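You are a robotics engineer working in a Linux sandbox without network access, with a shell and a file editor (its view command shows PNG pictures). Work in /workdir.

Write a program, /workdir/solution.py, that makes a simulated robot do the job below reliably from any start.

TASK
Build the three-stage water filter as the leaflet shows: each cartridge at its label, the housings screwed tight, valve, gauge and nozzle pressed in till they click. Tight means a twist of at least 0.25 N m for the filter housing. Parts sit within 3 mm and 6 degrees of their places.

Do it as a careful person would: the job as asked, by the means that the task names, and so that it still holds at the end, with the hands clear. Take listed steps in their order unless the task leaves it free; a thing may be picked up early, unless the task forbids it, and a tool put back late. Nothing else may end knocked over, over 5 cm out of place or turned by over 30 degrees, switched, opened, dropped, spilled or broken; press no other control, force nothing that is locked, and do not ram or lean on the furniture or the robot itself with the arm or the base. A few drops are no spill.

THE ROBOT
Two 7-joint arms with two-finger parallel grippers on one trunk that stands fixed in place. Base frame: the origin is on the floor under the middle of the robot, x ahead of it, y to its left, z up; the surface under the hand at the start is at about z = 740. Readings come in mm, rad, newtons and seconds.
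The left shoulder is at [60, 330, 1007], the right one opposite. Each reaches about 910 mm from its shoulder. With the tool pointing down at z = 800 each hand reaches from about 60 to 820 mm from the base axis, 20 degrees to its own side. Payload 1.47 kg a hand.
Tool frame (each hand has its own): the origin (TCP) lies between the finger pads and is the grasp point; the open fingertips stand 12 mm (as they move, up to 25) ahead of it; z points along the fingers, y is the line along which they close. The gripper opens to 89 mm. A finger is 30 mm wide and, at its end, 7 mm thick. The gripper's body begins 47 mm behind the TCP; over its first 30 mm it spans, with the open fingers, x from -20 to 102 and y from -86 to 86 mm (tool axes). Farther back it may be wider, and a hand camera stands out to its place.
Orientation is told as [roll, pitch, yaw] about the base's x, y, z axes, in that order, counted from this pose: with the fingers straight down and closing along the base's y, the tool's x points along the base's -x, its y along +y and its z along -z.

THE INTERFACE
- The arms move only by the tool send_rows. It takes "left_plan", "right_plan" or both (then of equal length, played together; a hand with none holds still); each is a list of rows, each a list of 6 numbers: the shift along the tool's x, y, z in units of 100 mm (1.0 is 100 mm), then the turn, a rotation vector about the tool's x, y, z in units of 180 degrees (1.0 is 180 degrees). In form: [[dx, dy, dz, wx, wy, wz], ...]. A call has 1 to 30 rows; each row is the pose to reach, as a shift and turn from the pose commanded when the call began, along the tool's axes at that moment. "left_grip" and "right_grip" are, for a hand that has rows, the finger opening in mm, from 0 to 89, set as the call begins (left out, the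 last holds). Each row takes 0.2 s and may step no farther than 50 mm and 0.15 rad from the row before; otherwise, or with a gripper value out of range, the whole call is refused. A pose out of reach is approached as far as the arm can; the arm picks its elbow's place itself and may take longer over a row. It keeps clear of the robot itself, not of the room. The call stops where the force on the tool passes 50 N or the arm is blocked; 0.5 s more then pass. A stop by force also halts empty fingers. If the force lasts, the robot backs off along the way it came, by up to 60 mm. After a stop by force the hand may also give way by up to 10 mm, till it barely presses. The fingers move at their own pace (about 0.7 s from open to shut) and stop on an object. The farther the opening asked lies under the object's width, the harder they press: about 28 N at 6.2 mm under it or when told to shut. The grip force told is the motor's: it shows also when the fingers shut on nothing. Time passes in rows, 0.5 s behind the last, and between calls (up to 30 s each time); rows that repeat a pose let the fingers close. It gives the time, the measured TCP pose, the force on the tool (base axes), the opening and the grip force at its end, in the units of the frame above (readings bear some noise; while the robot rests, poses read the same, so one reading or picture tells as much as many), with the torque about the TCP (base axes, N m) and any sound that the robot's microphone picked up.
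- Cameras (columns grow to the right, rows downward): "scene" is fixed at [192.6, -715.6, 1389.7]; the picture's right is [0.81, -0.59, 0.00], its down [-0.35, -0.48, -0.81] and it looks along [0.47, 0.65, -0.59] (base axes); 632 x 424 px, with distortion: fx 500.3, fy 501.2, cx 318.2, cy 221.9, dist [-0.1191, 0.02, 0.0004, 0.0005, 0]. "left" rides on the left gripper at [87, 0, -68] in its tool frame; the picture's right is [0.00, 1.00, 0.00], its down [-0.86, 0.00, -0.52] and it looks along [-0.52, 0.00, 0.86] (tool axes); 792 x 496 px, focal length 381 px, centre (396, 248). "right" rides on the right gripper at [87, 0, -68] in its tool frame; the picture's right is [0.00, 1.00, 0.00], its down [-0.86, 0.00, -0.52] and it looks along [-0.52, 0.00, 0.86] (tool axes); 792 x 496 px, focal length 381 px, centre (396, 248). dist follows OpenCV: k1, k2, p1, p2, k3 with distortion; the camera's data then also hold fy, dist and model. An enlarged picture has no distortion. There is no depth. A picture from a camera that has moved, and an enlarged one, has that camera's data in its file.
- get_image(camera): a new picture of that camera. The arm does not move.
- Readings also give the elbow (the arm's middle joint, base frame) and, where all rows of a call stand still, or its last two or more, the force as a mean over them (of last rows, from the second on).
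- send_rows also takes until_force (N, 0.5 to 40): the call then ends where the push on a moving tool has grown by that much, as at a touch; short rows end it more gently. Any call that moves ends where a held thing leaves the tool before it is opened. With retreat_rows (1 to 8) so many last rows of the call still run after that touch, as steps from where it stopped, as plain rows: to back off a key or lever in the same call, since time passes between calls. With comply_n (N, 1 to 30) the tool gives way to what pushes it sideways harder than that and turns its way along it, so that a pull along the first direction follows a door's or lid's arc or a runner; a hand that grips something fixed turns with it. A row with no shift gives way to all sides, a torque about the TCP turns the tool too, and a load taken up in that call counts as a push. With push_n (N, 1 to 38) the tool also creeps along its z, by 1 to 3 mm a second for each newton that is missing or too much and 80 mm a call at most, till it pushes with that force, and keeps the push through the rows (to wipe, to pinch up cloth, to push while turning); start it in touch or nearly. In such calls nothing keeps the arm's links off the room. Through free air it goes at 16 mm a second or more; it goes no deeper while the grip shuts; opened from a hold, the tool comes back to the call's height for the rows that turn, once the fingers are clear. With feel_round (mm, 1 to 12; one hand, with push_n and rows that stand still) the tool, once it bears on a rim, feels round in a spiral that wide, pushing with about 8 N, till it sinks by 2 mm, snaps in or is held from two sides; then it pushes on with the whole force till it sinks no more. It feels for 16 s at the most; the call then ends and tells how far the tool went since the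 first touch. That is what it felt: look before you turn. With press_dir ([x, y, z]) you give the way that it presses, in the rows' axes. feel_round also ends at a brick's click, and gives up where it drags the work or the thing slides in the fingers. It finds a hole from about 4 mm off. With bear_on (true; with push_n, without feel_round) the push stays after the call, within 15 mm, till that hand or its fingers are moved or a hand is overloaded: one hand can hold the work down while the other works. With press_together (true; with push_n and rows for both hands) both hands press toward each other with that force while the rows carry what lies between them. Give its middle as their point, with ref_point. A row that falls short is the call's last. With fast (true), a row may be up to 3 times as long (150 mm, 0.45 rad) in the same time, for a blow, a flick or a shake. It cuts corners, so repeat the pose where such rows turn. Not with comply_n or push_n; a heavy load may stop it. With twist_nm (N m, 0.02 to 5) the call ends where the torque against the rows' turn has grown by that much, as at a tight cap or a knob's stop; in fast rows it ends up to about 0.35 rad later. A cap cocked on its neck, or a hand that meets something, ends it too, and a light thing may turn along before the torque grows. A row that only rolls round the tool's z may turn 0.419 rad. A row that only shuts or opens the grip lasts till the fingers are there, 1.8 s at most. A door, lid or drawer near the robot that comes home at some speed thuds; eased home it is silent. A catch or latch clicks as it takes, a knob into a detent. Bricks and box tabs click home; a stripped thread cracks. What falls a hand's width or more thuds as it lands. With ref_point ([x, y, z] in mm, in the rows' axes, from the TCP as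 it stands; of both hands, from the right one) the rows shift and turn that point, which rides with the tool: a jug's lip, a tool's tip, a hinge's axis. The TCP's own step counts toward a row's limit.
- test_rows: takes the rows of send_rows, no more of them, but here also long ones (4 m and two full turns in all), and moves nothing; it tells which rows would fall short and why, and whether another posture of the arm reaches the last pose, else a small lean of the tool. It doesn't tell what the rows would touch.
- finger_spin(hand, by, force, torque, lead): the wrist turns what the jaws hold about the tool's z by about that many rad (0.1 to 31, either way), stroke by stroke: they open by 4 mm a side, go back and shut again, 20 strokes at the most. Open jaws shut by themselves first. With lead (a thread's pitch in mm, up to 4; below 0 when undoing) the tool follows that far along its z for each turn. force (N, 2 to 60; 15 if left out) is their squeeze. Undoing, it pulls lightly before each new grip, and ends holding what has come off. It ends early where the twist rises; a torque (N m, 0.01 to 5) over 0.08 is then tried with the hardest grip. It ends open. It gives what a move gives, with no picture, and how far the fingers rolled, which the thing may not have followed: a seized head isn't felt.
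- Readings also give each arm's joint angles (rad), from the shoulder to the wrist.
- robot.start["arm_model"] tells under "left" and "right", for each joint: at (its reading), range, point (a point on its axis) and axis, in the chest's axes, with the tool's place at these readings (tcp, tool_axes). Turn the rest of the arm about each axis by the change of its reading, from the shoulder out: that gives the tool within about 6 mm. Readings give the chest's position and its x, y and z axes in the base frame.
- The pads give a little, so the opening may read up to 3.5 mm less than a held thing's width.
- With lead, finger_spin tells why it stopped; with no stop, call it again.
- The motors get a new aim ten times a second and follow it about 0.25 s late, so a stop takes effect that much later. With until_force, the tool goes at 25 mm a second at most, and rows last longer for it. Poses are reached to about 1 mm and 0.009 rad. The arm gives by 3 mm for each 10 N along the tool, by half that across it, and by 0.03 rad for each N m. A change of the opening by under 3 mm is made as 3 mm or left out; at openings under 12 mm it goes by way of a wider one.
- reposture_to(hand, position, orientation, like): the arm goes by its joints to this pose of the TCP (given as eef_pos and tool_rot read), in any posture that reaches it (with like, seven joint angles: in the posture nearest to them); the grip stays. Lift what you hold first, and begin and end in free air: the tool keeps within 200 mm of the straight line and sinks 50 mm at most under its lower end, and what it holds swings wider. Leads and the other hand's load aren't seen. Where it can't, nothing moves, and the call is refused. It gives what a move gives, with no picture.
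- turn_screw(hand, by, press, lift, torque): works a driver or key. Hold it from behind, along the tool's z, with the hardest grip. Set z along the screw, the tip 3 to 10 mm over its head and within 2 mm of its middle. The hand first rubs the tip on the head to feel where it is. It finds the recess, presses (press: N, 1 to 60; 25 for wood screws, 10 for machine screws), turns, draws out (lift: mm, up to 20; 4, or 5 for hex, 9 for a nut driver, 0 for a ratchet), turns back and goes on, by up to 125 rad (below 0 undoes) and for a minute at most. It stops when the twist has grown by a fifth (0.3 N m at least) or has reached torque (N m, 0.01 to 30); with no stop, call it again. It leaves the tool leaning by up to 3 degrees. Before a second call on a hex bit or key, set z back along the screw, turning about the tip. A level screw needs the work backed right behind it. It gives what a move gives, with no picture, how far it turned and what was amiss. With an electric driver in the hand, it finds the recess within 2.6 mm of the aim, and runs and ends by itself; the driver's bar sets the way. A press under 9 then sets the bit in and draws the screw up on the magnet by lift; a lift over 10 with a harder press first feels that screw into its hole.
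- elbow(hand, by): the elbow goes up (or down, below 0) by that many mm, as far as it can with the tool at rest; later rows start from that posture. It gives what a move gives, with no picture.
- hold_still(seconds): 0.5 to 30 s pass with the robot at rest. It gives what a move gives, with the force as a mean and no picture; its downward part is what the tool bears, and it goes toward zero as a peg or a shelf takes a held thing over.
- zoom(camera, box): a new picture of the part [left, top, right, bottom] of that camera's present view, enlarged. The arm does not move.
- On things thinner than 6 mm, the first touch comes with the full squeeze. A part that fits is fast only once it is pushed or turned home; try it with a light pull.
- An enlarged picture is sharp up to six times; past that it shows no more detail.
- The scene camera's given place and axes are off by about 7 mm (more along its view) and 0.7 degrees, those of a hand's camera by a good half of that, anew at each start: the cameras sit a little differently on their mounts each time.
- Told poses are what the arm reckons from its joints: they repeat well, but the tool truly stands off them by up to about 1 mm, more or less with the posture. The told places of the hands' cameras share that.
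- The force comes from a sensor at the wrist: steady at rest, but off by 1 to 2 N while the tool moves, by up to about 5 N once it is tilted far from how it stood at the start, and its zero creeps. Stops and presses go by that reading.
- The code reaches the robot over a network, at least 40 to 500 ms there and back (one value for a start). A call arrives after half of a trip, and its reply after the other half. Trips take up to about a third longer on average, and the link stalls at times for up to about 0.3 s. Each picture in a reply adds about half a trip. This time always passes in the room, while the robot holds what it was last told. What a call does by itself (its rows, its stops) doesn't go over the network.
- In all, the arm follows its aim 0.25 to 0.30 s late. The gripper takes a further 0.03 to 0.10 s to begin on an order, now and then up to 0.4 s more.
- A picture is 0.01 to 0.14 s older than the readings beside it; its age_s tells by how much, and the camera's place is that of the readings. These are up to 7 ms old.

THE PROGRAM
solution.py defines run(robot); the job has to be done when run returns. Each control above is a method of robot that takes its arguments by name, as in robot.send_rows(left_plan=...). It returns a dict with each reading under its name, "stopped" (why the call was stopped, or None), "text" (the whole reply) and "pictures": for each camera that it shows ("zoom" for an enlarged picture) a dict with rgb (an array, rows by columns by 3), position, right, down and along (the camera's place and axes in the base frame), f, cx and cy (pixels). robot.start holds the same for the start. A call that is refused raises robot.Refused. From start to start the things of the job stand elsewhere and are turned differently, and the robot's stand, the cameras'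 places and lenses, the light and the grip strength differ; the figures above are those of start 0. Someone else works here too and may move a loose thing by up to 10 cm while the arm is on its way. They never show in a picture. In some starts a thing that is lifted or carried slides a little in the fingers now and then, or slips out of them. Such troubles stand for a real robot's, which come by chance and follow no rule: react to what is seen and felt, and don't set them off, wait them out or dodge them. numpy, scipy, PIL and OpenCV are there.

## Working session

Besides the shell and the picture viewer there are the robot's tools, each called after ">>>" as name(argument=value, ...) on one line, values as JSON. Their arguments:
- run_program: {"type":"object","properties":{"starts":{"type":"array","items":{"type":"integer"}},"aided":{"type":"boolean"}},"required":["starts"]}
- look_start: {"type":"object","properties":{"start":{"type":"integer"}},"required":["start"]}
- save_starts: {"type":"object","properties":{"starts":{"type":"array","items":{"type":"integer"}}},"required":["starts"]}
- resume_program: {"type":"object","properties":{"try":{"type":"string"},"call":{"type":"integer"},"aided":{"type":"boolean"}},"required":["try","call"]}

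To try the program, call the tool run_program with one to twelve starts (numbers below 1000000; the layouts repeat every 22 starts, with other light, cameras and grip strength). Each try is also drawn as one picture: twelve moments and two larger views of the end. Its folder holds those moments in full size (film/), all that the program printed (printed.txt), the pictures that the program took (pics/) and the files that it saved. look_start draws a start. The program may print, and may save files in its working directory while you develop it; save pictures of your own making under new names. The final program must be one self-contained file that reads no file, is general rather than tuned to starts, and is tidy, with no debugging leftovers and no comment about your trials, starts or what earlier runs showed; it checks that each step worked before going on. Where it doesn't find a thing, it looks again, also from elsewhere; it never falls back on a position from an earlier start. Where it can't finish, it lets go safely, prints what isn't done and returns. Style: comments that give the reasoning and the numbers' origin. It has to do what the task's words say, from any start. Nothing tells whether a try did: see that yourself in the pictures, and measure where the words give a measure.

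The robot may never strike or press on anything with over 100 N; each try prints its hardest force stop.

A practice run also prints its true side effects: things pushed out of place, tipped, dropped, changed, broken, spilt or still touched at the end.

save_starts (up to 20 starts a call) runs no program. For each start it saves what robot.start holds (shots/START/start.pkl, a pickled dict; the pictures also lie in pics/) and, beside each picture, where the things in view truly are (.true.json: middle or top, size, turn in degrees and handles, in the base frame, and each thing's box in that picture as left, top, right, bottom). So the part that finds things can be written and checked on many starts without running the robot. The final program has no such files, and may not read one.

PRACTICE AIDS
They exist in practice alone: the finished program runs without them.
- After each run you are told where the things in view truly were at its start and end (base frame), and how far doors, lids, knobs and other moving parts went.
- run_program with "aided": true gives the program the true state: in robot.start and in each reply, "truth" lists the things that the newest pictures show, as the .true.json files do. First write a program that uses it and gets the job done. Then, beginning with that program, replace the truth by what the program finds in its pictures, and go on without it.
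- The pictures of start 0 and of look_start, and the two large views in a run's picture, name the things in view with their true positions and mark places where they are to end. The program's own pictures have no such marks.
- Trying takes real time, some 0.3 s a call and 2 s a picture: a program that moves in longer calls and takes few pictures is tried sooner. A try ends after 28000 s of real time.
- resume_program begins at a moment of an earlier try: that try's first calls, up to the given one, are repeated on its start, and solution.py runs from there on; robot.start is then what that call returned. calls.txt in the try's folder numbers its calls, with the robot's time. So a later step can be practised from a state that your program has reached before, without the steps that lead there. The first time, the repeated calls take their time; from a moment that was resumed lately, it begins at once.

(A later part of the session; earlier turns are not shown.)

```bash
cd /workdir && cat src/p1_geom.py src/p2_models.py
```

```text
import collections
import functools
import heapq
import itertools
import math
import re

import cv2
import numpy as np
from scipy.ndimage import grey_dilation
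from scipy.spatial.transform import Rotation

# ---------------------------------------------------------------------------
# Poses. A pose is a 4 x 4 matrix; lengths are in mm, angles in rad.
# ---------------------------------------------------------------------------

UP = np.array([0.0, 0.0, 1.0])
rad = math.radians


def pose(rotation=None, position=(0, 0, 0)):
    result = np.eye(4)
    if rotation is not None:
        result[:3, :3] = rotation
    result[:3, 3] = position
    return result


def shift(x=0.0, y=0.0, z=0.0):
    return pose(None, (x, y, z))


def turn(x=0.0, y=0.0, z=0.0):
    """The pose that turns by the rotation vector (x, y, z)."""
    return pose(Rotation.from_rotvec((x, y, z)).as_matrix())


def inverse(p):
    return pose(p[:3, :3].T, -p[:3, :3].T @ p[:3, 3])


def apply(p, points):
    return np.asarray(points) @ p[:3, :3].T + p[:3, 3]


def unit(v):
    return v / np.maximum(np.linalg.norm(v, axis=-1, keepdims=True), 1e-9)


def rotation_vector(p):
    return Rotation.from_matrix(p[:3, :3]).as_rotvec()


def wrap(angle):
    return (angle + math.pi) % (2 * math.pi) - math.pi


def yaw_of(p):
    return math.atan2(p[1, 0], p[0, 0])


def tilt_of(p):
    """How far the z axis of a pose leans from the vertical."""
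    return math.acos(np.clip(p[2, 2], -1, 1))


def along(origin, z_axis):
    """Some pose whose z axis is the given one."""
    z = unit(np.asarray(z_axis, float))
    x = unit(np.cross((0, 1, 0) if abs(z[1]) < 0.9 else (1, 0, 0), z))
    return pose(np.column_stack([x, np.cross(z, x), z]), origin)


# ---------------------------------------------------------------------------
# Solids. Each can tell its edges as seen from a point, which lines of sight it
# blocks, and how far points are from it. The same models thus serve for finding
# things in pictures and for keeping the arms off them.
# ---------------------------------------------------------------------------

NO_EDGE = np.zeros((0, 3)), np.zeros((0, 3))
SKIN = 0.2  # solids shrink by this for sight tests, or they would hide their own edges


def slab(start, direction, low, high):
    """The stretch of start + t * direction that lies between low and high."""
    direction = np.where(np.abs(direction) < 1e-9, 1e-9, direction)
    a, b = (low - start) / direction, (high - start) / direction
    return np.minimum(a, b), np.maximum(a, b)


def line_points(a, b, step):
    count = max(1, int(np.linalg.norm(b - a) / step))
    share = (np.arange(count)[:, None] + 0.5) / count
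    return a + share * (b - a), np.tile(unit(b - a), (count, 1))


class Rod:
    """A cylinder or cone from a to b, maybe with a bore. Smooth joints show no rims."""

    def __init__(self, a, b, radius, end_radius=None, bore=0.0, colour=None, clear=False, rims=True):
        a, b = (np.array((0, 0, e) if np.isscalar(e) else e, float) for e in (a, b))
        self.frame = along(a, b - a)
        self.back = inverse(self.frame)
        self.length = np.linalg.norm(b - a)
        self.radii = (radius, radius if end_radius is None else end_radius)
        self.bore, self.colour, self.clear, self.rims = bore, colour, clear, rims
        self.middle = (a + b) / 2

    def edges(self, eye, step):
        eye = apply(self.back, eye)
        pieces = [NO_EDGE]
        for z, outer in zip((0, self.length), self.radii) if self.rims else ():
            for r in (outer, self.bore) if self.bore else (outer,):
                angles = np.linspace(0, 2 * math.pi, max(8, int(2 * math.pi * r / step)), False)
                c, s = np.cos(angles), np.sin(angles)
                pieces.append((np.column_stack([r * c, r * s, z + 0 * c]),
                               np.column_stack([-s, c, 0 * c])))
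        # The two flanks lie where the lines of sight just touch the mantle.
        r0, r1 = self.radii
        touch = (r0 + (r1 - r0) * eye[2] / self.length) / max(math.hypot(*eye[:2]), 1e-6)
        if abs(touch) < 1:
            for side in (-1, 1):
                angle = math.atan2(eye[1], eye[0]) + side * math.acos(touch)
                out = np.array([math.cos(angle), math.sin(angle), 0])
                pieces.append(line_points(r0 * out, r1 * out + self.length * UP, step))
        points, tangents = (np.vstack(p) for p in zip(*pieces))
        return apply(self.frame, points), tangents @ self.frame[:3, :3].T

    def skin(self, step):
        """Points spread over the mantle and both ends."""
        outer = max(self.radii)
        rings = [(np.interp(z, (0, self.length), self.radii), z) for z in spread(0, self.length, step)]
        rings += [(r, z) for r in spread(self.bore, outer, step) for z in (0, self.length)]
        return apply(self.frame, [(r * math.cos(a), r * math.sin(a), z) for r, z in rings
                                  for a in spread(0, 2 * math.pi, step / r)])

    def hides(self, points, eye):
        start = apply(self.back, points)
        ray = apply(self.back, eye) - start
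        a = np.maximum((ray[:, :2] ** 2).sum(1), 1e-9)
        nearest = -(start[:, :2] * ray[:, :2]).sum(1) / a
        miss = (start[:, :2] ** 2).sum(1) - a * nearest ** 2

        def within(radius):
            half = np.sqrt(np.maximum(radius ** 2 - miss, 0) / a)
            return nearest - half, nearest + half

        enter, leave = slab(start[:, 2], ray[:, 2], SKIN, self.length - SKIN)
        first, last = within(min(self.radii) - SKIN)
        enter, leave = np.maximum(np.maximum(enter, first), 0), np.minimum(np.minimum(leave, last), 1)
        hidden = enter < leave
        if self.bore:
            first, last = within(self.bore + SKIN)
            hidden &= (enter < first) | (leave > last)
        return hidden

    def distance(self, points):
        local = apply(self.back, points)
        radial = np.hypot(local[..., 0], local[..., 1]) - max(self.radii)
        axial = np.abs(local[..., 2] - self.length / 2) - self.length / 2
        return (np.hypot(np.maximum(radial, 0), np.maximum(axial, 0))
                + np.minimum(np.maximum(radial, axial), 0))


class Block:
    """A box between two corners, given in the axes of `frame`."""

    def __init__(self, low, high, colour=None, frame=np.eye(4)):
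        low, high = np.array(low, float), np.array(high, float)
        self.frame = frame @ shift(*(low + high) / 2)
        self.back = inverse(self.frame)
        self.half = np.abs(high - low) / 2
        self.colour, self.clear = colour, False
        self.middle = self.frame[:3, 3]

    def edges(self, eye, step):
        pieces = []
        for axis, sign_a, sign_b in itertools.product(range(3), (-1, 1), (-1, 1)):
            if self.half[axis] > 1:
                pieces.append(line_points(*(np.roll((end, sign_a, sign_b), axis) * self.half
                                            for end in (-1, 1)), step))
        points, tangents = (np.vstack(p) for p in zip(*pieces))
        return apply(self.frame, points), tangents @ self.frame[:3, :3].T

    def skin(self, step):
        points = []
        for axis in range(3):
            lines = [(-h, h) if i == axis else spread(-h, h, step) for i, h in enumerate(self.half)]
            points += itertools.product(*lines)
        return apply(self.frame, points)

    def hides(self, points, eye):
        start = apply(self.back, points)
        enter, leave = slab(start, apply(self.back, eye) - start, SKIN - self.half, self.half - SKIN)
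        return (np.maximum(enter.max(1), 0) < np.minimum(leave.min(1), 1)) & (self.half.min() > SKIN)

    def distance(self, points):
        excess = np.abs(apply(self.back, points)) - self.half
        return np.linalg.norm(np.maximum(excess, 0), axis=-1) + np.minimum(excess.max(-1), 0)


def spread(low, high, step):
    """The middles of equal cells, about `step` wide, between low and high."""
    count = max(1, round((high - low) / step))
    return low + (np.arange(count) + 0.5) * (high - low) / count


def hidden_by(solids, points, eye):
    hidden = np.zeros(len(points), bool)
    for solid in solids:
        if not solid.clear:
            hidden |= solid.hides(points, eye)
    return hidden


def visible_edges(solids, eye, step):
    """Points on the edges that are seen from `eye`, and their directions."""
    points, tangents = (np.vstack(p) for p in zip(*(s.edges(eye, step) for s in solids)))
    seen = ~hidden_by(solids, points, eye)
    return points[seen], tangents[seen]


# ---------------------------------------------------------------------------
# The things of the job, with sizes measured in calibrated pictures. A part's z
# axis points up once it is fitted, and its origin is then its lowest point.
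# ---------------------------------------------------------------------------

TABLE = 740.0


class Kind:
    """The shape of a thing, and the ways in which it can rest on a level top.

    `telling` are the colours by which it is looked for. A rest is a pose on the plane
    z = 0 and the turn about the vertical after which it looks the same (0: any turn).
    `holds` are the heights on its axis at which it may be gripped, the best first.
    `spots` name the points at which a colour shows that is not that of a whole solid.
    """

    def __init__(self, name, solids, telling, rests, holds=(), **spots):
        self.name, self.solids, self.telling, self.rests, self.holds = name, solids, telling, rests, holds
        self.spots = spots
        self.reversible = any(period == math.pi for _, period in rests)  # both ends are alike
        self.one_sided = any(period and rest[2, 2] > 0.9 for rest, period in rests)  # its turn about its axis shows
        self.fine = np.vstack([s.skin(2 if holds else 4) for s in solids])  # to judge grips by
        self.top = self.fine[:, 2].max()
        self.middle = (self.fine.min(0) + self.fine.max(0)) / 2
        self.radius = np.linalg.norm(self.fine - self.middle, axis=1).max() + 2
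        skins = [s.skin(np.clip(self.radius / 12, 2.5, 10)) for s in solids]
        self.skin = np.vstack(skins)
        self.colours = np.concatenate([[s.colour or ""] * len(p) for s, p in zip(solids, skins)])

    def propped(self):
        """Rough poses in which a fallen part may lean on other things, or lie on top of them."""
        if self.radius > 60:
            return []
        flat = self.top < 10
        tilts = (20, 45, 70) if flat else (30, 55, 72) if self.reversible else (55, 72, 108, 125)
        leaning = [turn(y=rad(tilt)) @ turn(z=roll) for tilt in tilts for roll in ((1.6, -1.6) if self.one_sided else (0,))]
        level = [rest for rest, _ in self.rests[:2]]
        poses = [(where, 0) for where in leaning] + [(where, height) for where in level for height in (22, 30, 44)]
        poses += [(where, 30) for where in leaning if flat or abs(where[2, 2]) < 0.4]
        return [shift(*-apply(where, self.middle)[:2], height - apply(where, self.fine)[:, 2].min()) @ where for where, height in poses]

    def marks(self, where):
        """For each telling colour, some of the points at which it shows."""
        return {colour: apply(where, points) for colour, points in self.own_marks(*np.round(4 * where[2, :3])).items()}

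    @functools.lru_cache(None)
    def own_marks(self, *up):
        """Faces that look upward count if there are any, as the others lie in shade. "Busy" stands
        for sharp contrasts, which show all over a small thing."""
        above, below = (np.min([s.distance(self.skin + lift * unit(np.array(up))) for s in self.solids if not s.clear], 0)
                        for lift in (1.5, -1.5))
        for counted in ((above > 0.7) & (below < -0.7), True):
            marks = {colour: self.skin if colour == "busy" else self.skin[counted & (self.colours == colour)]
                     for colour in self.telling}
            marks = {colour: np.random.default_rng(0).permutation(points)[:40]
                     for colour, points in {**marks, **self.spots}.items() if len(points) > 5}
            if marks:
                break
        return marks


class Thing:
    """One thing of some kind, where it is believed to be."""

    def __init__(self, kind, where):
        self.kind, self.pose = kind, where
        self.fitted = False
        self.doubted = False  # it seemed gone once

    @property
    def middle(self):
        return apply(self.pose, self.kind.middle)

    @property
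    def skin(self):
        return apply(self.pose, self.kind.skin)

    def hides(self, points, eye):
        rays = unit(points - eye)
        if not (np.linalg.norm(np.cross(rays, self.middle - eye), axis=1) < self.kind.radius).any():
            return np.zeros(len(points), bool)
        back = inverse(self.pose)
        return hidden_by(self.kind.solids, apply(back, points), apply(back, eye))

    def distance(self, points):
        local = apply(inverse(self.pose), points)
        return np.min([s.distance(local) for s in self.kind.solids], axis=0)


def standing(period=0.0, height=0.0):
    return shift(z=height), period


def lying(radius, centre, roll=0.0, period=2 * math.pi):
    """On its side; at roll 0 the thing's x axis points down."""
    return shift(z=radius) @ turn(y=math.pi / 2) @ turn(z=roll) @ shift(z=-centre), period


def peg(x, y, low, high, radius, **options):
    return Rod((x, y, low), (x, y, high), radius, **options)


# The manifold's x axis runs from IN to OUT, and its labels lie toward -y.
DECK, BOSS_TOP, PORT_TOP = 30.0, 44.0, 46.0
BOSSES = (-88.0, 0.0, 88.0)
VALVE_PORT, GAUGE_PORT, NOZZLE_PORT = (-168.0, -28.0), (-168.0, 32.0), (168.0, 0.0)
LABELS = [Block((x - 33, -54, DECK), (x + 33, -36, DECK)) for x in BOSSES]
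MANIFOLD = Kind(
    "manifold",
    [Block((-198, -59, 0), (198, 59, DECK), "blue"), *LABELS,
     *(peg(x, 0, DECK, BOSS_TOP, 21.7, bore=6.8, colour="blue") for x in BOSSES),
     *(peg(x, y, DECK, PORT_TOP, 11, bore=bore, colour="white")
       for (x, y), bore in ((VALVE_PORT, 5.2), (GAUGE_PORT, 4.2), (NOZZLE_PORT, 6.2))),
     *(Block((end * 198, -14, 0), (end * 222, 14, 3)) for end in (-1, 1))],
    ("blue", "white"), [standing(2 * math.pi)])

# The leaflet leans back by 30 degrees over its foot plate. It is told by its six blue drawings.
BOARD = shift(y=-93, z=4) @ turn(x=rad(60))
DRAWINGS = [(-131, 42), (0, 59), (134, 64), (-127, 199), (0, 170), (140, 170)]
LEAFLET = Kind(
    "leaflet", [Block((-210, 0, -3), (210, 300, 0), frame=BOARD), Block((-210, -93, 0), (210, 96, 4))],
    (), [standing(2 * math.pi)],
    blue=apply(BOARD, [(x + dx, y, 0) for x, y in DRAWINGS for dx in (-35, 0, 35)]))

# The holder and the two blocks lie along their z axes, so that they are gripped like rods.
POSTS, POST_TOP, PEG_TOP, PEG_RADIUS = (-90.0, 0.0, 90.0), 18.0, 21.0, 21.0
HOLDER = Kind(
    "seal holder",
    [Block((-125, -30, 0), (125, 30, 6), "wood"),
     *(peg(x, 0, 6, POST_TOP, 25.5, colour="wood") for x in POSTS),
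     *(peg(x, 0, POST_TOP, PEG_TOP, PEG_RADIUS, colour="wood") for x in POSTS)],
    ("wood",), [standing(math.pi)])
TUBE_BLOCK = Kind(
    "tube block", [Block((-15, -24, -74), (15, 24, 74), "wood")],
    ("wood",), [lying(15, 0, period=math.pi)], holds=(0, -25, 25, -55, 55))
FITTING_BLOCK = Kind(
    "fitting block", [Block((-11, -24, -89), (11, 24, 89), "wood")],
    ("wood",), [lying(11, 0, period=math.pi)], holds=(0, -30, 30, -55, 55, -75, 75))

RING_BORE, RING_RADIUS, RING_HEIGHT = 23.1, 28.0, 4.0
RING = Kind("seal ring", [Rod(0, RING_HEIGHT, RING_RADIUS, bore=RING_BORE, colour="red")],
            ("red",), [standing(height=POST_TOP), standing(), standing(height=DECK)])
TUBE = Kind("core tube", [Rod(0, 88, 6.4, bore=5, colour="dark")],
            ("busy", "dark"), [lying(6.4, 44, period=math.pi), standing()], holds=(78, 64, 44))
CARTRIDGES = {
    colour: Kind(name, [Rod(low, high, radius, bore=7.3, colour=colour, rims=radius == 19)
                        for low, high, radius in ((0, 5, 19), (5, 67, 18.3), (67, 72, 19))],
                 (colour, "busy") if colour == "dark" else (colour,), [standing(), lying(19, 36, period=math.pi)], holds=(58, 46, 34))
    for colour, name in (("white", "sediment cartridge"), ("dark", "carbon cartridge"),
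                         ("orange", "resin cartridge"))}
HOUSING = Kind(
    "filter housing",
    [Rod(0, 14, 27, bore=22.7, colour="blue"), Rod(14, 87, 25.9, clear=True, rims=False),
     Rod(87, 94, 25.9, 21, clear=True, rims=False)],
    ("blue",), [lying(27, 47), standing(), (shift(z=94) @ turn(x=math.pi), 0.0)], holds=(62, 48, 74, 34))

# The fittings' stems go 14 mm into a port or into the block, whose holes end 8 mm over the table.
STEM, IN_BLOCK = 14.0, 8.0


def barrel(low, high, radius, colour=None):
    """A turned piece of a fitting, with a chamfer of a fifth of its radius at each end."""
    cut = radius / 5
    return [Rod(low, low + cut, radius - cut, radius, colour=colour), Rod(high - cut, high, radius, radius - cut, colour=colour),
            Rod(low + cut, high - cut, radius, colour=colour, rims=False)]


VALVE = Kind(
    "inlet valve",
    [*barrel(0, 17, 5, "white"), *barrel(STEM, 54, 9.5, "white"), *barrel(52, 64, 6),
     Rod((9, 0, 34), (12.6, 0, 34), 5), Block((12.6, -3.3, 21.3), (16.7, 3.3, 46.7), "red")],
    ("white", "red"),
    [*(lying(9.5, 34, rad(roll)) for roll in (72, -72, 130, -130, 180)), standing(2 * math.pi, IN_BLOCK)],
    holds=(38, 46, 30, 20))
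NEEDLE = rad(-135)  # where the dial's zero lies
GAUGE = Kind(
    "pressure gauge",
    [*barrel(0, 16, 4), Rod(STEM, 26, 7.2, colour="brass"), Rod(26, 43.5, 19, colour="dark"), Rod(43.5, 44, 18, colour="white")],
    ("dark", "white", "brass", "busy"),
    [standing(), standing(height=IN_BLOCK), lying(19, 35), (shift(z=44) @ turn(x=math.pi), 0.0)],
    holds=(42, 36))
SPOUT = [(0, 0, 48), (0, 0, 68), (3.3, 0, 74), (10, 0, 77), (19, 0, 77), (24.5, 0, 74.5), (26, 0, 70), (26, 0, 64.5)]
NOZZLE = Kind(
    "outlet nozzle",
    [*barrel(0, 17, 6), *barrel(STEM, 48, 9.5),
     *(Rod(a, b, 3.8, rims=False) for a, b in zip(SPOUT, SPOUT[1:]))],
    (),
    [lying(9.5, 34, rad(78)), lying(9.5, 34, rad(-78)), standing(2 * math.pi, IN_BLOCK)],
    holds=(33, 40, 26, 18), gleam=[(0, 0, z) for z in range(3, 68, 5)] + SPOUT[1:] * 2)

# The places that hold parts ready: for a kind, what holds it, and its poses in that thing's frame.
SEATS = {TUBE: (TUBE_BLOCK, [shift(9, 0, z) @ turn(y=-math.pi / 2) for z in (-50, 0, 50)])}


# ---------------------------------------------------------------------------
# The hand, in the tool frame. Each finger rides on a 55 mm parallel link, so its
# tip moves ahead as it closes.
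# ---------------------------------------------------------------------------

WIDEST = 89.0
PAD = 15.0  # half the width of a finger
CAMERA = shift(86.5, 0, -67.7) @ turn(y=-rad(31.2))  # z is its line of sight


def link_angle(opening):
    return math.asin((35.5 - (WIDEST - opening) / 2) / 55)


def fingertip(opening):
    """How far the fingertips stand ahead of the TCP."""
    return 55 * math.cos(link_angle(opening)) - 30


@functools.lru_cache(None)
def fingers(opening):
    tip, swing = fingertip(opening), link_angle(WIDEST) - link_angle(opening)
    elbow = np.array([35, -91]) + np.array([46, 17]) * math.cos(swing) + np.array([-17, 46]) * math.sin(swing)
    solids = []
    for side in (-1, 1):
        pad, joint = side * opening / 2, (0, side * elbow[0], elbow[1])
        knuckle, link = (pad + side * 11, tip - 46), (0, pad + side * 26, tip - 61)
        solids += [Block((-PAD - 1, pad, tip - 44), (PAD + 1, pad + side * 7, tip)),
                   Block((-12, pad + side * 7, tip - 40), (12, pad + side * 13, tip - 11)),
                   Rod((-14, *knuckle), (14, *knuckle), 8), Rod((0, *knuckle), link, 9),
                   Rod(link, joint, 7), Rod(joint, (0, side * 35, -91), 7)]
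    return solids


PALM = [Block((-25, -52, -95), (25, 52, -48)), Block((-36, -50, -150), (36, 50, -95)),
        Block((-58, -15, -125), (-33, 15, -86)), Rod(-270, -150, 42),
        Rod((35, 0, -128), (85, 0, -95), 8), Block((-14, -14, -26), (14, 14, 0), frame=CAMERA)]
```

```bash
cd /workdir && sed -n 801,1200p runs/048*/log.txt | grep -v "repo " | cut -c1-260
```

```text
==  13 pressure gauge call 561 t 1360 cpu 143
> take pressure gauge
  > come_to pressure gauge
    # 564 1372s R send 1 {'right_grip': 51.98} [ 250.1 -480.  1129.7] F [ 0.8 -0.1  0.4] Tz 0.0 w 52.1  
    # 567 1378s R send 2  [ 775.5 -153.3  869.4] F [0.6 0.2 0.5] Tz 0.0 w 52.1  
    # 568 picture 86 right come_to
    gone? fitting block False moved 1.8 err [-0.5  1.1  0. ] tilt 90/0 yaw 132/178.0
    gone? pressure gauge True moved 0.0 err [-18.   37.9   0. ] tilt 0/0 yaw 0/-92.0
Trying again, as the pressure gauge seems not to be where it was.
> recover
  # 569 1379s R send 1 {'right_grip': 66.1} [ 775.4 -153.4  869.3] F [0.4 0.3 0.5] Tz 0.0 w 65.9  
  # 570 1380s R send 2  [ 775.4 -153.8  898.1] F [ 0.2  0.4 -0.4] Tz -0.01 w 65.9  
  # 572 1385s R send 1 {'right_grip': 89.0} [ 725.8 -239.8  981. ] F [ 0.3 -0.2  0.2] Tz 0.01 w 88.7  
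  # 573 picture 87 right pictures_from
  # 576 picture 88 right pictures_from
  # 579 picture 89 right pictures_from
  # 582 picture 90 right pictures_from
  > take_stock
    gone? pressure gauge True moved 0.0 err [-18.   37.9   0. ] tilt 0/0 yaw 0/-92.0
    gone? outlet nozzle False moved 1.6 err [-0.4  1.   0.4] tilt 90/90 yaw -16/-16.0
  < take_stock missing []
> take pressure gauge
  > come_to pressure gauge
    # 583 1404s R send 1 {'right_grip': 51.98} [ 688.4 -103.3  980.2] F [0.8 0.3 0.1] Tz 0.0 w 52.1  
    # 585 1408s R send 2  [ 794.3 -191.   869.2] F [0.5 0.1 0.4] Tz 0.01 w 52.1  
    # 586 picture 91 right come_to
    gone? outlet nozzle False moved 2.0 err [1.6 0.6 0.4] tilt 90/90 yaw -15/-16.0
  < come_to right lean 15/15 cost 1.3 w 38 s 0 o 52 back 0/0 err [-0.1  0.3  0. ] tilt 0/0 yaw 0/-92.0
  # 587 1410s R send 1  [ 794.3 -191.   869.4] F [ 0.6 -0.1  0.5] Tz 0.02 w 52.1  
  # 588 1416s R send 28 {'until_force': 5} [ 793.7 -191.3  798.7] F [0.5 0.1 0.3] Tz 0.01 w 52.1  
  # 589 1417s R send 1 {'right_grip': 0.0} [ 793.9 -191.3  799.2] F [0.3 0.3 0.3] Tz 0.0 w 36.9  
  # 590 1420s R send 10 {'until_force': 14} [ 793.9 -191.1  829.7] F [ 0.6  0.2 -0.4] Tz 0.0 w 36.9  
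> insert pressure gauge
  # 591 1422s R send 4  [ 793.3 -191.3  918.3] F [ 0.5  0.1 -0.8] Tz 0.01 w 36.9  
  # 593 1424s R send 2  [670.2 137.1 860.8] F [0.3 0.2 0.2] Tz 0.01 w 36.9  
  # 594 picture 92 right aim
  > measure_load
  < measure_load [671.2 138.6 807.6] share 0.82 err [-1.2 -0.9 -2.4] tilt 2/0 yaw 30/-62.0
  > mouth pressure gauge
  < mouth [ 0.   0.4 46.4]
  # 595 1426s R send 1  [671.6 138.4 853.7] F [ 0.5  0.3 -0.5] Tz -0.01 w 36.9  
  > lower
    # 596 1430s R send 16 {'until_force': 3.5} [672.1 139.  837.3] F [ 0.  -0.6  2.8] Tz 0.02 w 36.9  
    # 597 1432s R send 7 {'until_force': 3.5} [671.8 138.8 837.3] F [0.4 0.  1. ] Tz 0.01 w 36.9 stopped in row 4 (right hand): the force on the tool changed by as much as was asked; the commanded pose now lies on the row's line, as far along as the tool got 
    # 598 1433s R send 9 {'until_force': 3.5} [672.  138.9 837.4] F [0.8 0.3 0.7] Tz 0.01 w 36.9 stopped in row 3 (right hand): the force on the tool changed by as much as was asked; the commanded pose now lies on the row's line, as far along as the tool got 
  # 599 picture 93 right push_past_seal
  > measure_load
  < measure_load [672.8 139.4 784. ] share 0.81 err [-1.5 -0.8 -2. ] tilt 1/2 yaw 30/-62.0
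  > press
    # 600 1435s R send 1  [672.  138.9 837.3] F [ 0.4 -0.2  1.9] Tz 0.01 w 36.9  
    # 601 1436s R send 1  [672.2 138.6 837.3] F [-1.  -1.6  5.6] Tz 0.02 w 36.9  
    # 602 1437s R send 1  [672.1 139.  837.3] F [-0.9 -0.8  7.3] Tz 0.02 w 36.9  
    # 603 1438s R send 1  [672.1 139.1 837.3] F [-0.1 -0.5 10.3] Tz 0.02 w 36.9  
    # 604 1439s R send 1  [672.  139.  837.3] F [ 0.2  0.8 13.6] Tz 0.01 w 36.9  
    # 605 1440s R send 1  [672.2 139.  837.3] F [ 2.3  2.1 15.1] Tz 0.01 w 36.9  
    # 606 1440s R send 1  [672.1 138.9 837.3] F [ 1.9  1.5 18.3] Tz 0.01 w 36.9  
    # 607 1441s R send 1  [671.5 138.7 837. ] F [ 2.2  2.5 19.6] Tz -0.03 w 36.9  
    # 608 1442s R send 1  [670.8 137.9 836.9] F [ 0.7  1.4 23.6] Tz 0.0 w 36.9  
    # 609 1443s R send 1  [670.8 137.9 836.8] F [-0.9 -0.7 24.8] Tz 0.02 w 36.9  
    # 610 1444s R send 2  [672.2 139.2 836.6] F [ 0.2 -0.4  1. ] Tz 0.01 w 36.9  
  # 611 1445s R send 1  [672.1 139.1 837. ] F [ 0.6 -0.2 -0.4] Tz 0.02 w 36.9  
  # 612 1446s R send 1 {'right_grip': 51.9} [672.1 138.9 837.4] F [ 0.6 -0.2  0.1] Tz 0.01 w 51.7  
  # 613 1448s R send 7  [669.9 137.8 896.7] F [0.4 0.2 0. ] Tz 0.0 w 51.7  ['right hand out of reach, approached as far as the arm can: row 7 (row 7: the arm is stretched; short by 11.0 mm and 0.0 rad)']
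Trying again, as the right arm falls short of its goal.
> recover
  # 614 1450s R send 1 {'right_grip': 65.7} [670.  137.9 897. ] F [0.5 0.1 0. ] Tz 0.01 w 65.5  
  # 619 picture 94 left pictures_from
  # 622 picture 95 left pictures_from
  # 625 picture 96 left pictures_from
  # 627 picture 97 left pictures_from
  > take_stock
    gone? pressure gauge True moved 0.0 err [17.6 10.4 16.6] tilt 1/93 yaw 30/-48.0
    # 632 1489s R send 1 {'right_grip': 89.0} [ 662.7 -105.5  916.9] F [0.7 0.2 0.2] Tz 0.01 w 88.3  
    # 633 picture 98 right pictures_from
    # 636 picture 99 right pictures_from
    # 639 picture 100 right pictures_from
  < take_stock missing ['pressure gauge']
  # 643 picture 101 left pictures_from
  # 645 picture 102 left pictures_from
  # 647 picture 103 left pictures_from
  # 650 picture 104 left pictures_from
  # 654 picture 105 right pictures_from
  # 656 picture 106 right pictures_from
  # 658 picture 107 right pictures_from
  # 661 picture 108 right pictures_from
  > take_stock
    gone? leaflet False moved 1.6 
    # 664 picture 109 right pictures_from
    # 666 picture 110 right pictures_from
    # 669 1562s R send 1  [ 722.5 -263.5  878. ] F [0.2 0.  0. ] Tz 0.02 w 88.7  
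    # 670 picture 111 right pictures_from
  < take_stock missing []
> take pressure gauge
  > come_to pressure gauge
    # 671 1593s R send 1  [ 722.2 -263.2  892.3] F [ 0.1  0.  -0.7] Tz 0.02 w 88.3  
    # 674 1598s L send 1 {'left_grip': 61.87} [ 250.6  479.6 1130.1] F [ 0.   0.5 -0.1] Tz 0.02 w 61.9  
    # 677 1604s L send 1  [649.1 134.5 884. ] F [-0.1  0.4  0.3] Tz 0.03 w 61.9  
    # 678 picture 112 left come_to
  < come_to left lean 17/17 cost 1.3 w 48 s 0 o 62 back 0/0 err [0.1 0.8 1.2] tilt 98/93 yaw -2/-48.0
  # 679 1606s L send 1  [649.2 134.5 884.3] F [-0.3  0.2  0.3] Tz 0.03 w 61.9  
  # 680 1612s L send 28 {'until_force': 5} [649.3 134.6 814. ] F [-0.1  0.1  0.3] Tz 0.02 w 61.9  
  # 681 1614s L send 1 {'left_grip': 0.0} [647.3 124.6 825.8] F [-10.2  -6.9  16.6] Tz 0.01 w 18.1  
Trying again, as the fingers did not close on the pressure gauge.
> recover
  # 682 1616s L send 1 {'left_grip': 32.1} [647.6 124.3 825.8] F [-0.1  0.1  0.1] Tz 0.02 w 31.9  
  # 683 1617s L send 4  [649.1 135.2 903.7] F [ 0.   0.5 -0.1] Tz -0.01 w 31.9  
  # 685 1621s L send 1 {'left_grip': 89.0} [655.   29.7 980. ] F [ 0.   0.3 -0.1] Tz 0.02 w 88.3  
  # 686 picture 113 left pictures_from
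  # 689 picture 114 left pictures_from
  # 692 picture 115 left pictures_from
  # 694 picture 116 left pictures_from
  > take_stock
    # 699 picture 117 right pictures_from
    # 701 picture 118 right pictures_from
    # 704 1658s R send 1  [ 634.5 -109.7  905.7] F [ 0.5 -0.4  0.1] Tz 0.05 w 88.3  
    # 705 picture 119 right pictures_from
  < take_stock missing []
> take pressure gauge
  > come_to pressure gauge
    # 706 1689s R send 1  [ 634.2 -109.8  919.8] F [0.3 0.1 0.2] Tz -0.02 w 88.3  
    # 709 1694s L send 1 {'left_grip': 61.31} [ 249.9  479.7 1129.7] F [ 0.3  0.3 -0.2] Tz 0.02 w 61.6  
    # 712 1700s L send 2  [651.1 131.1 879.8] F [-0.3  0.   0.1] Tz 0.03 w 61.6  
    # 713 picture 120 left come_to
  < come_to left lean 15/15 cost 1.4 w 47 s 0 o 61 back 0/0 err [0.2 1.2 1.5] tilt 98/93 yaw 83/-36.0
  # 714 1702s L send 1  [650.6 130.4 879.6] F [0.  0.1 0.1] Tz 0.03 w 61.6  
  # 715 1708s L send 28 {'until_force': 5} [651.2 130.8 809.6] F [0.1 0.  0.2] Tz 0.02 w 61.6  
  # 716 1710s L send 1 {'left_grip': 0.0} [651.3 130.7 811. ] F [-0.3  0.3  2.4] Tz 0.01 w 44.5  
  # 717 1713s L send 10 {'until_force': 14} [651.2 130.4 840.1] F [ 0.   0.1 -0.6] Tz 0.02 w 44.5  
> set_down
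  # 718 1714s L send 3  [650.9 131.2 914.1] F [ 0.2  0.2 -0.4] Tz 0.01 w 44.5  
  # 721 1720s L send 4  [434.3   3.7 820.7] F [ 0.1  0.  -0.2] Tz 0.02 w 44.5  
  # 722 1726s L send 30 {'until_force': 3} [434.1   4.1 784.9] F [-0.1  0.1 -0.2] Tz 0.03 w 44.5  
  # 723 1728s L send 10 {'until_force': 3} [434.8   3.8 781.1] F [ 0.2 -0.1  0.3] Tz 0.03 w 44.5 stopped in row 6 (left hand): the force on the tool changed by as much as was asked; the commanded pose now lies on the row's line, as far along as the tool got 
  # 724 1730s L send 7 {'until_force': 3} [434.7   3.7 781.1] F [0.  0.4 0.7] Tz 0.01 w 44.5 stopped in row 3 (left hand): the force on the tool changed by as much as was asked; the commanded pose now lies on the row's line, as far along as the tool got 
  # 725 1730s L send 1  [434.6   3.7 781.8] F [ 0.   0.2 -0.4] Tz 0.02 w 44.5  
  # 726 1732s L send 1 {'left_grip': 59.5} [434.6   3.7 781.9] F [0.  0.3 0. ] Tz 0.02 w 59.3  
  # 727 1734s L send 7  [434.1   4.5 851. ] F [-0.2  0.3 -0.2] Tz 0.02 w 59.3  
  # 728 picture 121 left set_down
  gone? pressure gauge False moved 3.7 err [1.9 1.5 2.7] tilt 98/90 yaw 73/-45.0
> take pressure gauge
  > come_to pressure gauge
    # 729 1736s L send 1 {'left_grip': 51.97} [434.1   4.4 851. ] F [-0.3  0.2 -0.1] Tz 0.03 w 52.4  
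    # 730 1737s L send 2  [433.6   4.3 896. ] F [-0.2 -0.1 -0.2] Tz 0.03 w 52.4  
    # 733 1744s L send 3  [422.9 -21.2 836.9] F [0.1 0.2 0. ] Tz 0.01 w 52.4  
    # 734 picture 122 left come_to
  < come_to left lean 58/40 cost 0.5 w 38 s 0 o 52 back 0/0 err [0.9 1.4 2.7] tilt 98/90 yaw 75/-45.0
  # 735 1746s L send 1  [423.3 -21.3 837. ] F [0.2 0.1 0. ] Tz 0.04 w 52.4  
  # 736 1752s L send 28 {'until_force': 5} [423.9 -21.5 766.7] F [0.2 0.1 0. ] Tz 0.04 w 52.4  
  # 737 1754s L send 1 {'left_grip': 0.0} [423.8 -21.5 766.8] F [0.2 0.1 0. ] Tz 0.05 w 36.9  
  # 738 1756s L send 10 {'until_force': 14} [423.7 -22.  797. ] F [ 0.   0.5 -0.6] Tz -0.01 w 36.9  
> insert pressure gauge
  # 739 1758s L send 5  [422.9 -21.5 901.3] F [ 0.2  0.1 -1. ] Tz 0.05 w 36.9  
  # 742 1765s L send 3  [672.9 146.9 858.1] F [ 0.   0.  -0.7] Tz 0.03 w 36.9  
  # 743 picture 123 left aim
  > measure_load
  < measure_load [671.1 139.4 808.5] share 0.53 err [-0.   3.6 -2.5] tilt 2/8 yaw -105/2.0
  > mouth pressure gauge
  < mouth [ 0.7  0.3 46.5]
  # 744 1767s L send 1  [675.1 148.4 850.7] F [ 0.1 -0.2 -0.5] Tz 0.02 w 36.9  
  # 745 1768s L send 1  [674.  147.9 848.7] F [ 0.   0.1 -0.3] Tz 0.02 w 36.9  
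  > lower
    # 746 1772s L send 16 {'until_force': 3.5} [674.2 147.9 832.7] F [0.1 0.1 0.3] Tz 0.05 w 36.9 stopped in row 16 (left hand): the force on the tool changed by as much as was asked; the commanded pose now lies on the row's line, as far along as the tool got 
    # 747 1773s L send 2 {'until_force': 3.5} [674.2 147.9 832.7] F [ 0.1 -0.1  0.5] Tz 0.03 w 36.9 stopped in row 2 (left hand): the force on the tool changed by as much as was asked; the commanded pose now lies on the row's line, as far along as the tool got
  # 748 picture 124 left push_past_seal
  > measure_load
  < measure_load [671.7 138.4 783.7] share 0.61 err [-0.3  3.4 -2.3] tilt 0/10 yaw -105/2.0
  > press
    # 749 1775s L send 1  [674.2 148.  832.7] F [-0.5  0.4  2.3] Tz 0.0 w 36.9  
    # 750 1776s L send 1  [674.3 147.8 832.8] F [-2.3  0.7  6.9] Tz -0.02 w 36.9  
    # 751 1777s L send 1  [675.3 147.8 832.8] F [-3.4  0.7 10.2] Tz -0.04 w 36.9  
    # 752 1778s L send 1  [674.9 147.9 832.8] F [-2.8  0.4 13.6] Tz -0.05 w 36.9  
    # 753 1779s L send 1  [675.  147.9 832.8] F [-2.3 -0.7 16.4] Tz 0.03 w 36.9  
    # 754 1780s L send 1  [674.6 148.3 832.7] F [-0.5 -1.3 19.9] Tz -0.02 w 36.9  
    # 755 1780s L send 1  [675.  147.8 832.8] F [-1.7  0.  24.1] Tz -0.03 w 36.9  
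    # 756 1781s L send 1  [673.6 147.5 832.8] F [0.2 0.5 1. ] Tz -0.01 w 36.9  
  # 757 1782s L send 1  [673.6 147.5 832.8] F [0.  0.6 0.5] Tz 0.0 w 36.9  
  # 758 1783s L send 1 {'left_grip': 51.9} [673.6 147.5 832.7] F [ 0.3  0.  -0.1] Tz -0.01 w 51.7  
  # 759 1785s L send 7  [673.8 148.1 903.3] F [ 0.4  0.  -0.4] Tz -0.01 w 51.7  
> seat pressure gauge
  > inspect pressure gauge
    # 761 1790s L send 1 {'left_grip': 89.0} [672.1 106.1 944.4] F [ 0.2  0.1 -0.1] Tz 0.02 w 88.7  
    # 762 picture 125 left pictures_from
    # 765 picture 126 left pictures_from
    # 768 picture 127 left pictures_from
Trying again, as the pressure gauge is not in its port.
> recover
  # 769 1801s L send 1 {'left_grip': 89.0} [704.7 138.5 943.9] F [0.4 0.1 0. ] Tz 0.03 w 88.7  
  # 771 picture 128 left pictures_from
  # 774 picture 129 left pictures_from
  # 777 picture 130 left pictures_from
  # 779 picture 131 left pictures_from
  > take_stock
  < take_stock missing []
> take pressure gauge
  > come_to pressure gauge
    # 780 1846s L send 1 {'left_grip': 21.94} [621.2 224.1 980.3] F [ 0.4  0.2 -0.3] Tz 0.03 w 21.7  
    # 784 1856s L send 2  [702.8 212.2 873.4] F [ 0.3 -0.2  0.2] Tz 0.04 w 21.7  
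    # 785 picture 132 left come_to
    gone? leaflet False moved 4.0 
  < come_to left lean 30/60 cost 1.4 w 8 s 0 o 22 back 0/0 
  # 786 1862s L send 28 {'until_force': 5} [703.5 212.4 803. ] F [ 0.   0.  -0.1] Tz 0.03 w 21.7  
  # 787 1864s L send 1 {'left_grip': 0.0} [703.5 212.4 803. ] F [0.2 0.  0. ] Tz 0.04 w 8.0  
  # 788 1866s L send 10 {'until_force': 14} [703.1 212.2 832.4] F [ 0.2 -0.1 -0.5] Tz 0.04 w 8.0  
> set_down
  # 789 1868s L send 5  [702.8 212.3 937.5] F [-0.1 -0.1 -0.3] Tz 0.03 w 8.0  
  # 793 1878s L send 4  [413.5 -47.1 806.9] F [ 0.5  0.1 -0.2] Tz 0.07 w 8.0  
  # 794 1885s L send 30 {'until_force': 3} [413.3 -46.6 771.1] F [ 0.3  0.2 -0.3] Tz 0.05 w 8.0  
  # 795 1887s L send 11 {'until_force': 3} [412.9 -46.8 765.7] F [0.5 0.2 0.7] Tz 0.05 w 8.0 stopped in row 7 (left hand): the force on the tool changed by as much as was asked; the commanded pose now lies on the row's line, as far along as the tool got 
  # 796 1888s L send 7 {'until_force': 3} [412.9 -46.8 765.6] F [0.4 0.4 0.6] Tz 0.03 w 8.0 stopped in row 3 (left hand): the force on the tool changed by as much as was asked; the commanded pose now lies on the row's line, as far along as the tool got 
  # 797 1889s L send 1  [412.9 -46.8 765.6] F [0.5 0.5 0.6] Tz 0.04 w 8.0  
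  # 798 1891s L send 1 {'left_grip': 23.0} [412.8 -47.  765.8] F [0.2 0.1 0.7] Tz 0.06 w 22.8  
  # 799 1893s L send 7  [412.5 -46.5 836. ] F [ 0.4  0.2 -0.1] Tz 0.06 w 22.8  
  # 800 picture 133 left set_down
  gone? pressure gauge False moved 2.2 err [-0.8  0.1 -0. ] tilt 90/90 yaw 156/-30.0
> take pressure gauge
  > come_to pressure gauge
    # 801 1895s L send 1 {'left_grip': 51.98} [412.6 -46.5 835.8] F [ 0.3  0.1 -0.1] Tz 0.05 w 52.1  
    # 802 1896s L send 3  [412.9 -46.9 895.9] F [ 0.4  0.2 -0.4] Tz 0.06 w 52.1  
    # 805 1905s L send 3  [444.6  13.2 835.8] F [-0.2 -0.1  0. ] Tz 0.05 w 52.1  
    # 806 picture 134 left come_to
    gone? pressure gauge False moved 1.6 err [ 0.7  0.9 -0. ] tilt 90/90 yaw 155/-30.0
  < come_to left lean 60/30 cost 0.5 w 38 s 0 o 52 back 0/0 err [ 0.7  0.9 -0. ] tilt 90/90 yaw 155/-30.0
  # 807 1906s L send 1  [446.4  14.2 836.4] F [ 0.1 -0.1  0.1] Tz -0.01 w 52.1  
  # 808 1912s L send 28 {'until_force': 5} [446.4  13.7 766.4] F [0.2 0.2 0.1] Tz 0.02 w 52.1  
  # 809 1914s L send 1 {'left_grip': 0.0} [446.4  13.7 766.2] F [0.2 0.2 0.1] Tz 0.03 w 36.9  
  # 810 1916s L send 10 {'until_force': 14} [446.   14.6 796.9] F [ 0.1  0.4 -0.5] Tz 0.02 w 36.9  
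> insert pressure gauge
  # 811 1918s L send 5  [445.7  14.2 901.4] F [ 0.   0.2 -0.7] Tz 0.04 w 36.9  
  # 815 1928s L send 3  [665.  142.  859.6] F [ 0.  -0.1 -0.4] Tz 0.03 w 36.9  
  # 816 picture 135 left aim
  > measure_load
  < measure_load [671.  137.9 809.4] share 0.78 err [ 0.2 -0.2  0.4] tilt 1/0 yaw -30/-47.0
  > mouth pressure gauge
  < mouth [ 0.  -0.3 46.2]
  # 817 1929s L send 1  [665.6 141.4 850.9] F [-0.1  0.1 -0.4] Tz 0.02 w 36.9  
  # 818 1930s L send 1  [664.6 143.1 850. ] F [-0.3 -0.1 -0.2] Tz 0.04 w 36.9  
  > lower
    # 819 1934s L send 16 {'until_force': 3.5} [665.3 142.5 831.3] F [ 0.3 -0.3 -0.4] Tz 0.03 w 36.9  
    # 820 1936s L send 7 {'until_force': 3.5} [665.2 142.4 823.8] F [0.2 0.  0.9] Tz 0.01 w 36.9 stopped in row 7 (left hand): the force on the tool changed by as much as was asked; the commanded pose now lies on the row's line, as far along as the tool got 
    # 821 1937s L send 1 {'until_force': 3.5} [665.2 142.4 823.8] F [ 0.  -0.1  0.9] Tz 0.02 w 36.9  
  # 822 picture 136 left push_past_seal
  > measure_load
  < measure_load [671.6 138.2 774.5] share 0.63 err [-0.4  0.1  0.5] tilt 0/1 yaw -30/-47.0
  > press
  # 823 1939s L send 1  [665.2 142.4 823.8] F [0.1 0.  0.7] Tz 0.01 w 36.9  
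  # 824 1940s L send 1 {'left_grip': 51.9} [665.2 142.4 823.7] F [ 0.  -0.1  0.4] Tz 0.02 w 51.7  
  # 825 1942s L send 7  [664.5 143.4 893.9] F [ 0.2 -0.1  0. ] Tz 0.03 w 51.7  
> seat pressure gauge
  > inspect pressure gauge
    # 828 1950s L send 1 {'left_grip': 89.0} [671.7 105.4 944.2] F [ 0.2  0.1 -0.1] Tz 0.02 w 88.7  
    # 829 picture 137 left pictures_from
    # 832 picture 138 left pictures_from
    # 835 picture 139 left pictures_from
  < inspect foot 773.1 err [-0.3  0.6  0.1] tilt 1/0 yaw -45/-47.0
  # 836 1961s L send 1 {'left_grip': 52.0} [704.3 138.3 943.7] F [0.1 0.3 0. ] Tz 0.03 w 51.7  
  # 838 1966s L send 1  [671.5 139.2 875. ] F [0.3 0.3 0.3] Tz 0.02 w 51.7  
  # 839 1970s L send 18 {'until_force': 5} [671.4 139.1 829.2] F [0.4 0.4 0. ] Tz 0.01 w 51.7  
  # 840 1971s L send 1 {'left_grip': 0.0} [671.6 139.  829.7] F [0.4 0.3 0.4] Tz 0.02 w 38.0  
  # 841 1973s L send 7  [672.  137.9 829.3] F [ 0.3 -0.2 -0.1] Tz 0.02 w 38.0  
  # 842 1974s L send 1 {'left_grip': 52.0} [672.  137.9 829.3] F [ 0.   0.1 -0.1] Tz 0.02 w 51.7  
  # 843 1976s L send 7  [672.  138.7 899.2] F [ 0.3  0.2 -0.1] Tz 0.02 w 51.7  
  > set_fingers_on pressure gauge
    # 844 1978s L send 1 {'left_grip': 26.0} [672.  138.2 899.2] F [0.4 0.2 0. ] Tz 0.02 w 25.6  
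    # 846 1982s L send 2  [672.8 137.8 862.7] F [0. 0. 0.] Tz 0.01 w 25.6  
    # 847 1987s L send 30 {'until_force': 3} [672.5 137.8 842.9] F [0.1 0.1 0.6] Tz 0.02 w 25.6 stopped in row 19 (left hand): the force on the tool changed by as much as was asked; the commanded pose now lies on the row's line, as far along as the tool got 
    # 848 1988s L send 13 {'until_force': 3} [672.6 137.8 842.8] F [0.2 0.2 0.9] Tz 0.01 w 25.6 stopped in row 3 (left hand): the force on the tool changed by as much as was asked; the commanded pose now lies on the row's line, as far along as the tool got 
  < set_fingers_on 33.9
  > press
    # 849 1989s L send 1  [671.6 137.5 842.9] F [ 0.6 -0.1  2.3] Tz 0.03 w 25.6  
    # 850 1990s L send 1  [673.2 137.9 842.7] F [-2.3  0.7  6.9] Tz 0.02 w 25.6  
    # 851 1991s L send 1  [673.  137.9 842.6] F [-2.6  1.  10.3] Tz 0.02 w 26.0  
    # 852 1992s L send 1  [673.  137.9 842.5] F [-2.8  0.9 13.5] Tz 0.02 w 26.0  
    # 853 1992s L send 1  [673.3 137.8 842.4] F [-2.9  0.8 17.5] Tz 0.03 w 26.4  
    # 854 1993s L send 1  [673.  137.7 842.3] F [-1.2  0.8 19.7] Tz 0.02 w 26.4  
    # 855 1994s L send 1  [672.6 137.8 841.4] F [-1.8  1.4 22.9] Tz 0.01 w 26.4  ['heard: snap']
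    # 856 1995s L send 1  [672.4 137.7 841.6] F [ 0.7 -0.1  1. ] Tz 0.02 w 25.6  
  # 857 1996s L send 1  [673.  137.4 860.9] F [0.4 0.3 0.4] Tz 0.02 w 25.6  
  > inspect pressure gauge
    # 858 1998s L send 5  [671.3 105.5 943.4] F [ 0.   0.2 -0.3] Tz 0.03 w 25.6  
    # 859 1999s L send 1 {'left_grip': 89.0} [671.6 105.7 943.8] F [ 0.2  0.2 -0.2] Tz 0.02 w 88.7  
    # 860 picture 140 left pictures_from
    # 863 picture 141 left pictures_from
    # 866 picture 142 left pictures_from
  < inspect foot 771.8 err [-0.2  0.6 -0.2] tilt 2/0 yaw -89/-92.0
==  14 outlet nozzle call 866 t 2008 cpu 376
> take outlet nozzle
  > come_to outlet nozzle
    # 869 2018s R send 1 {'right_grip': 26.0} [ 250.1 -479.6 1129.7] F [-0.1  0.1  0.5] Tz 0.01 w 25.6  
```

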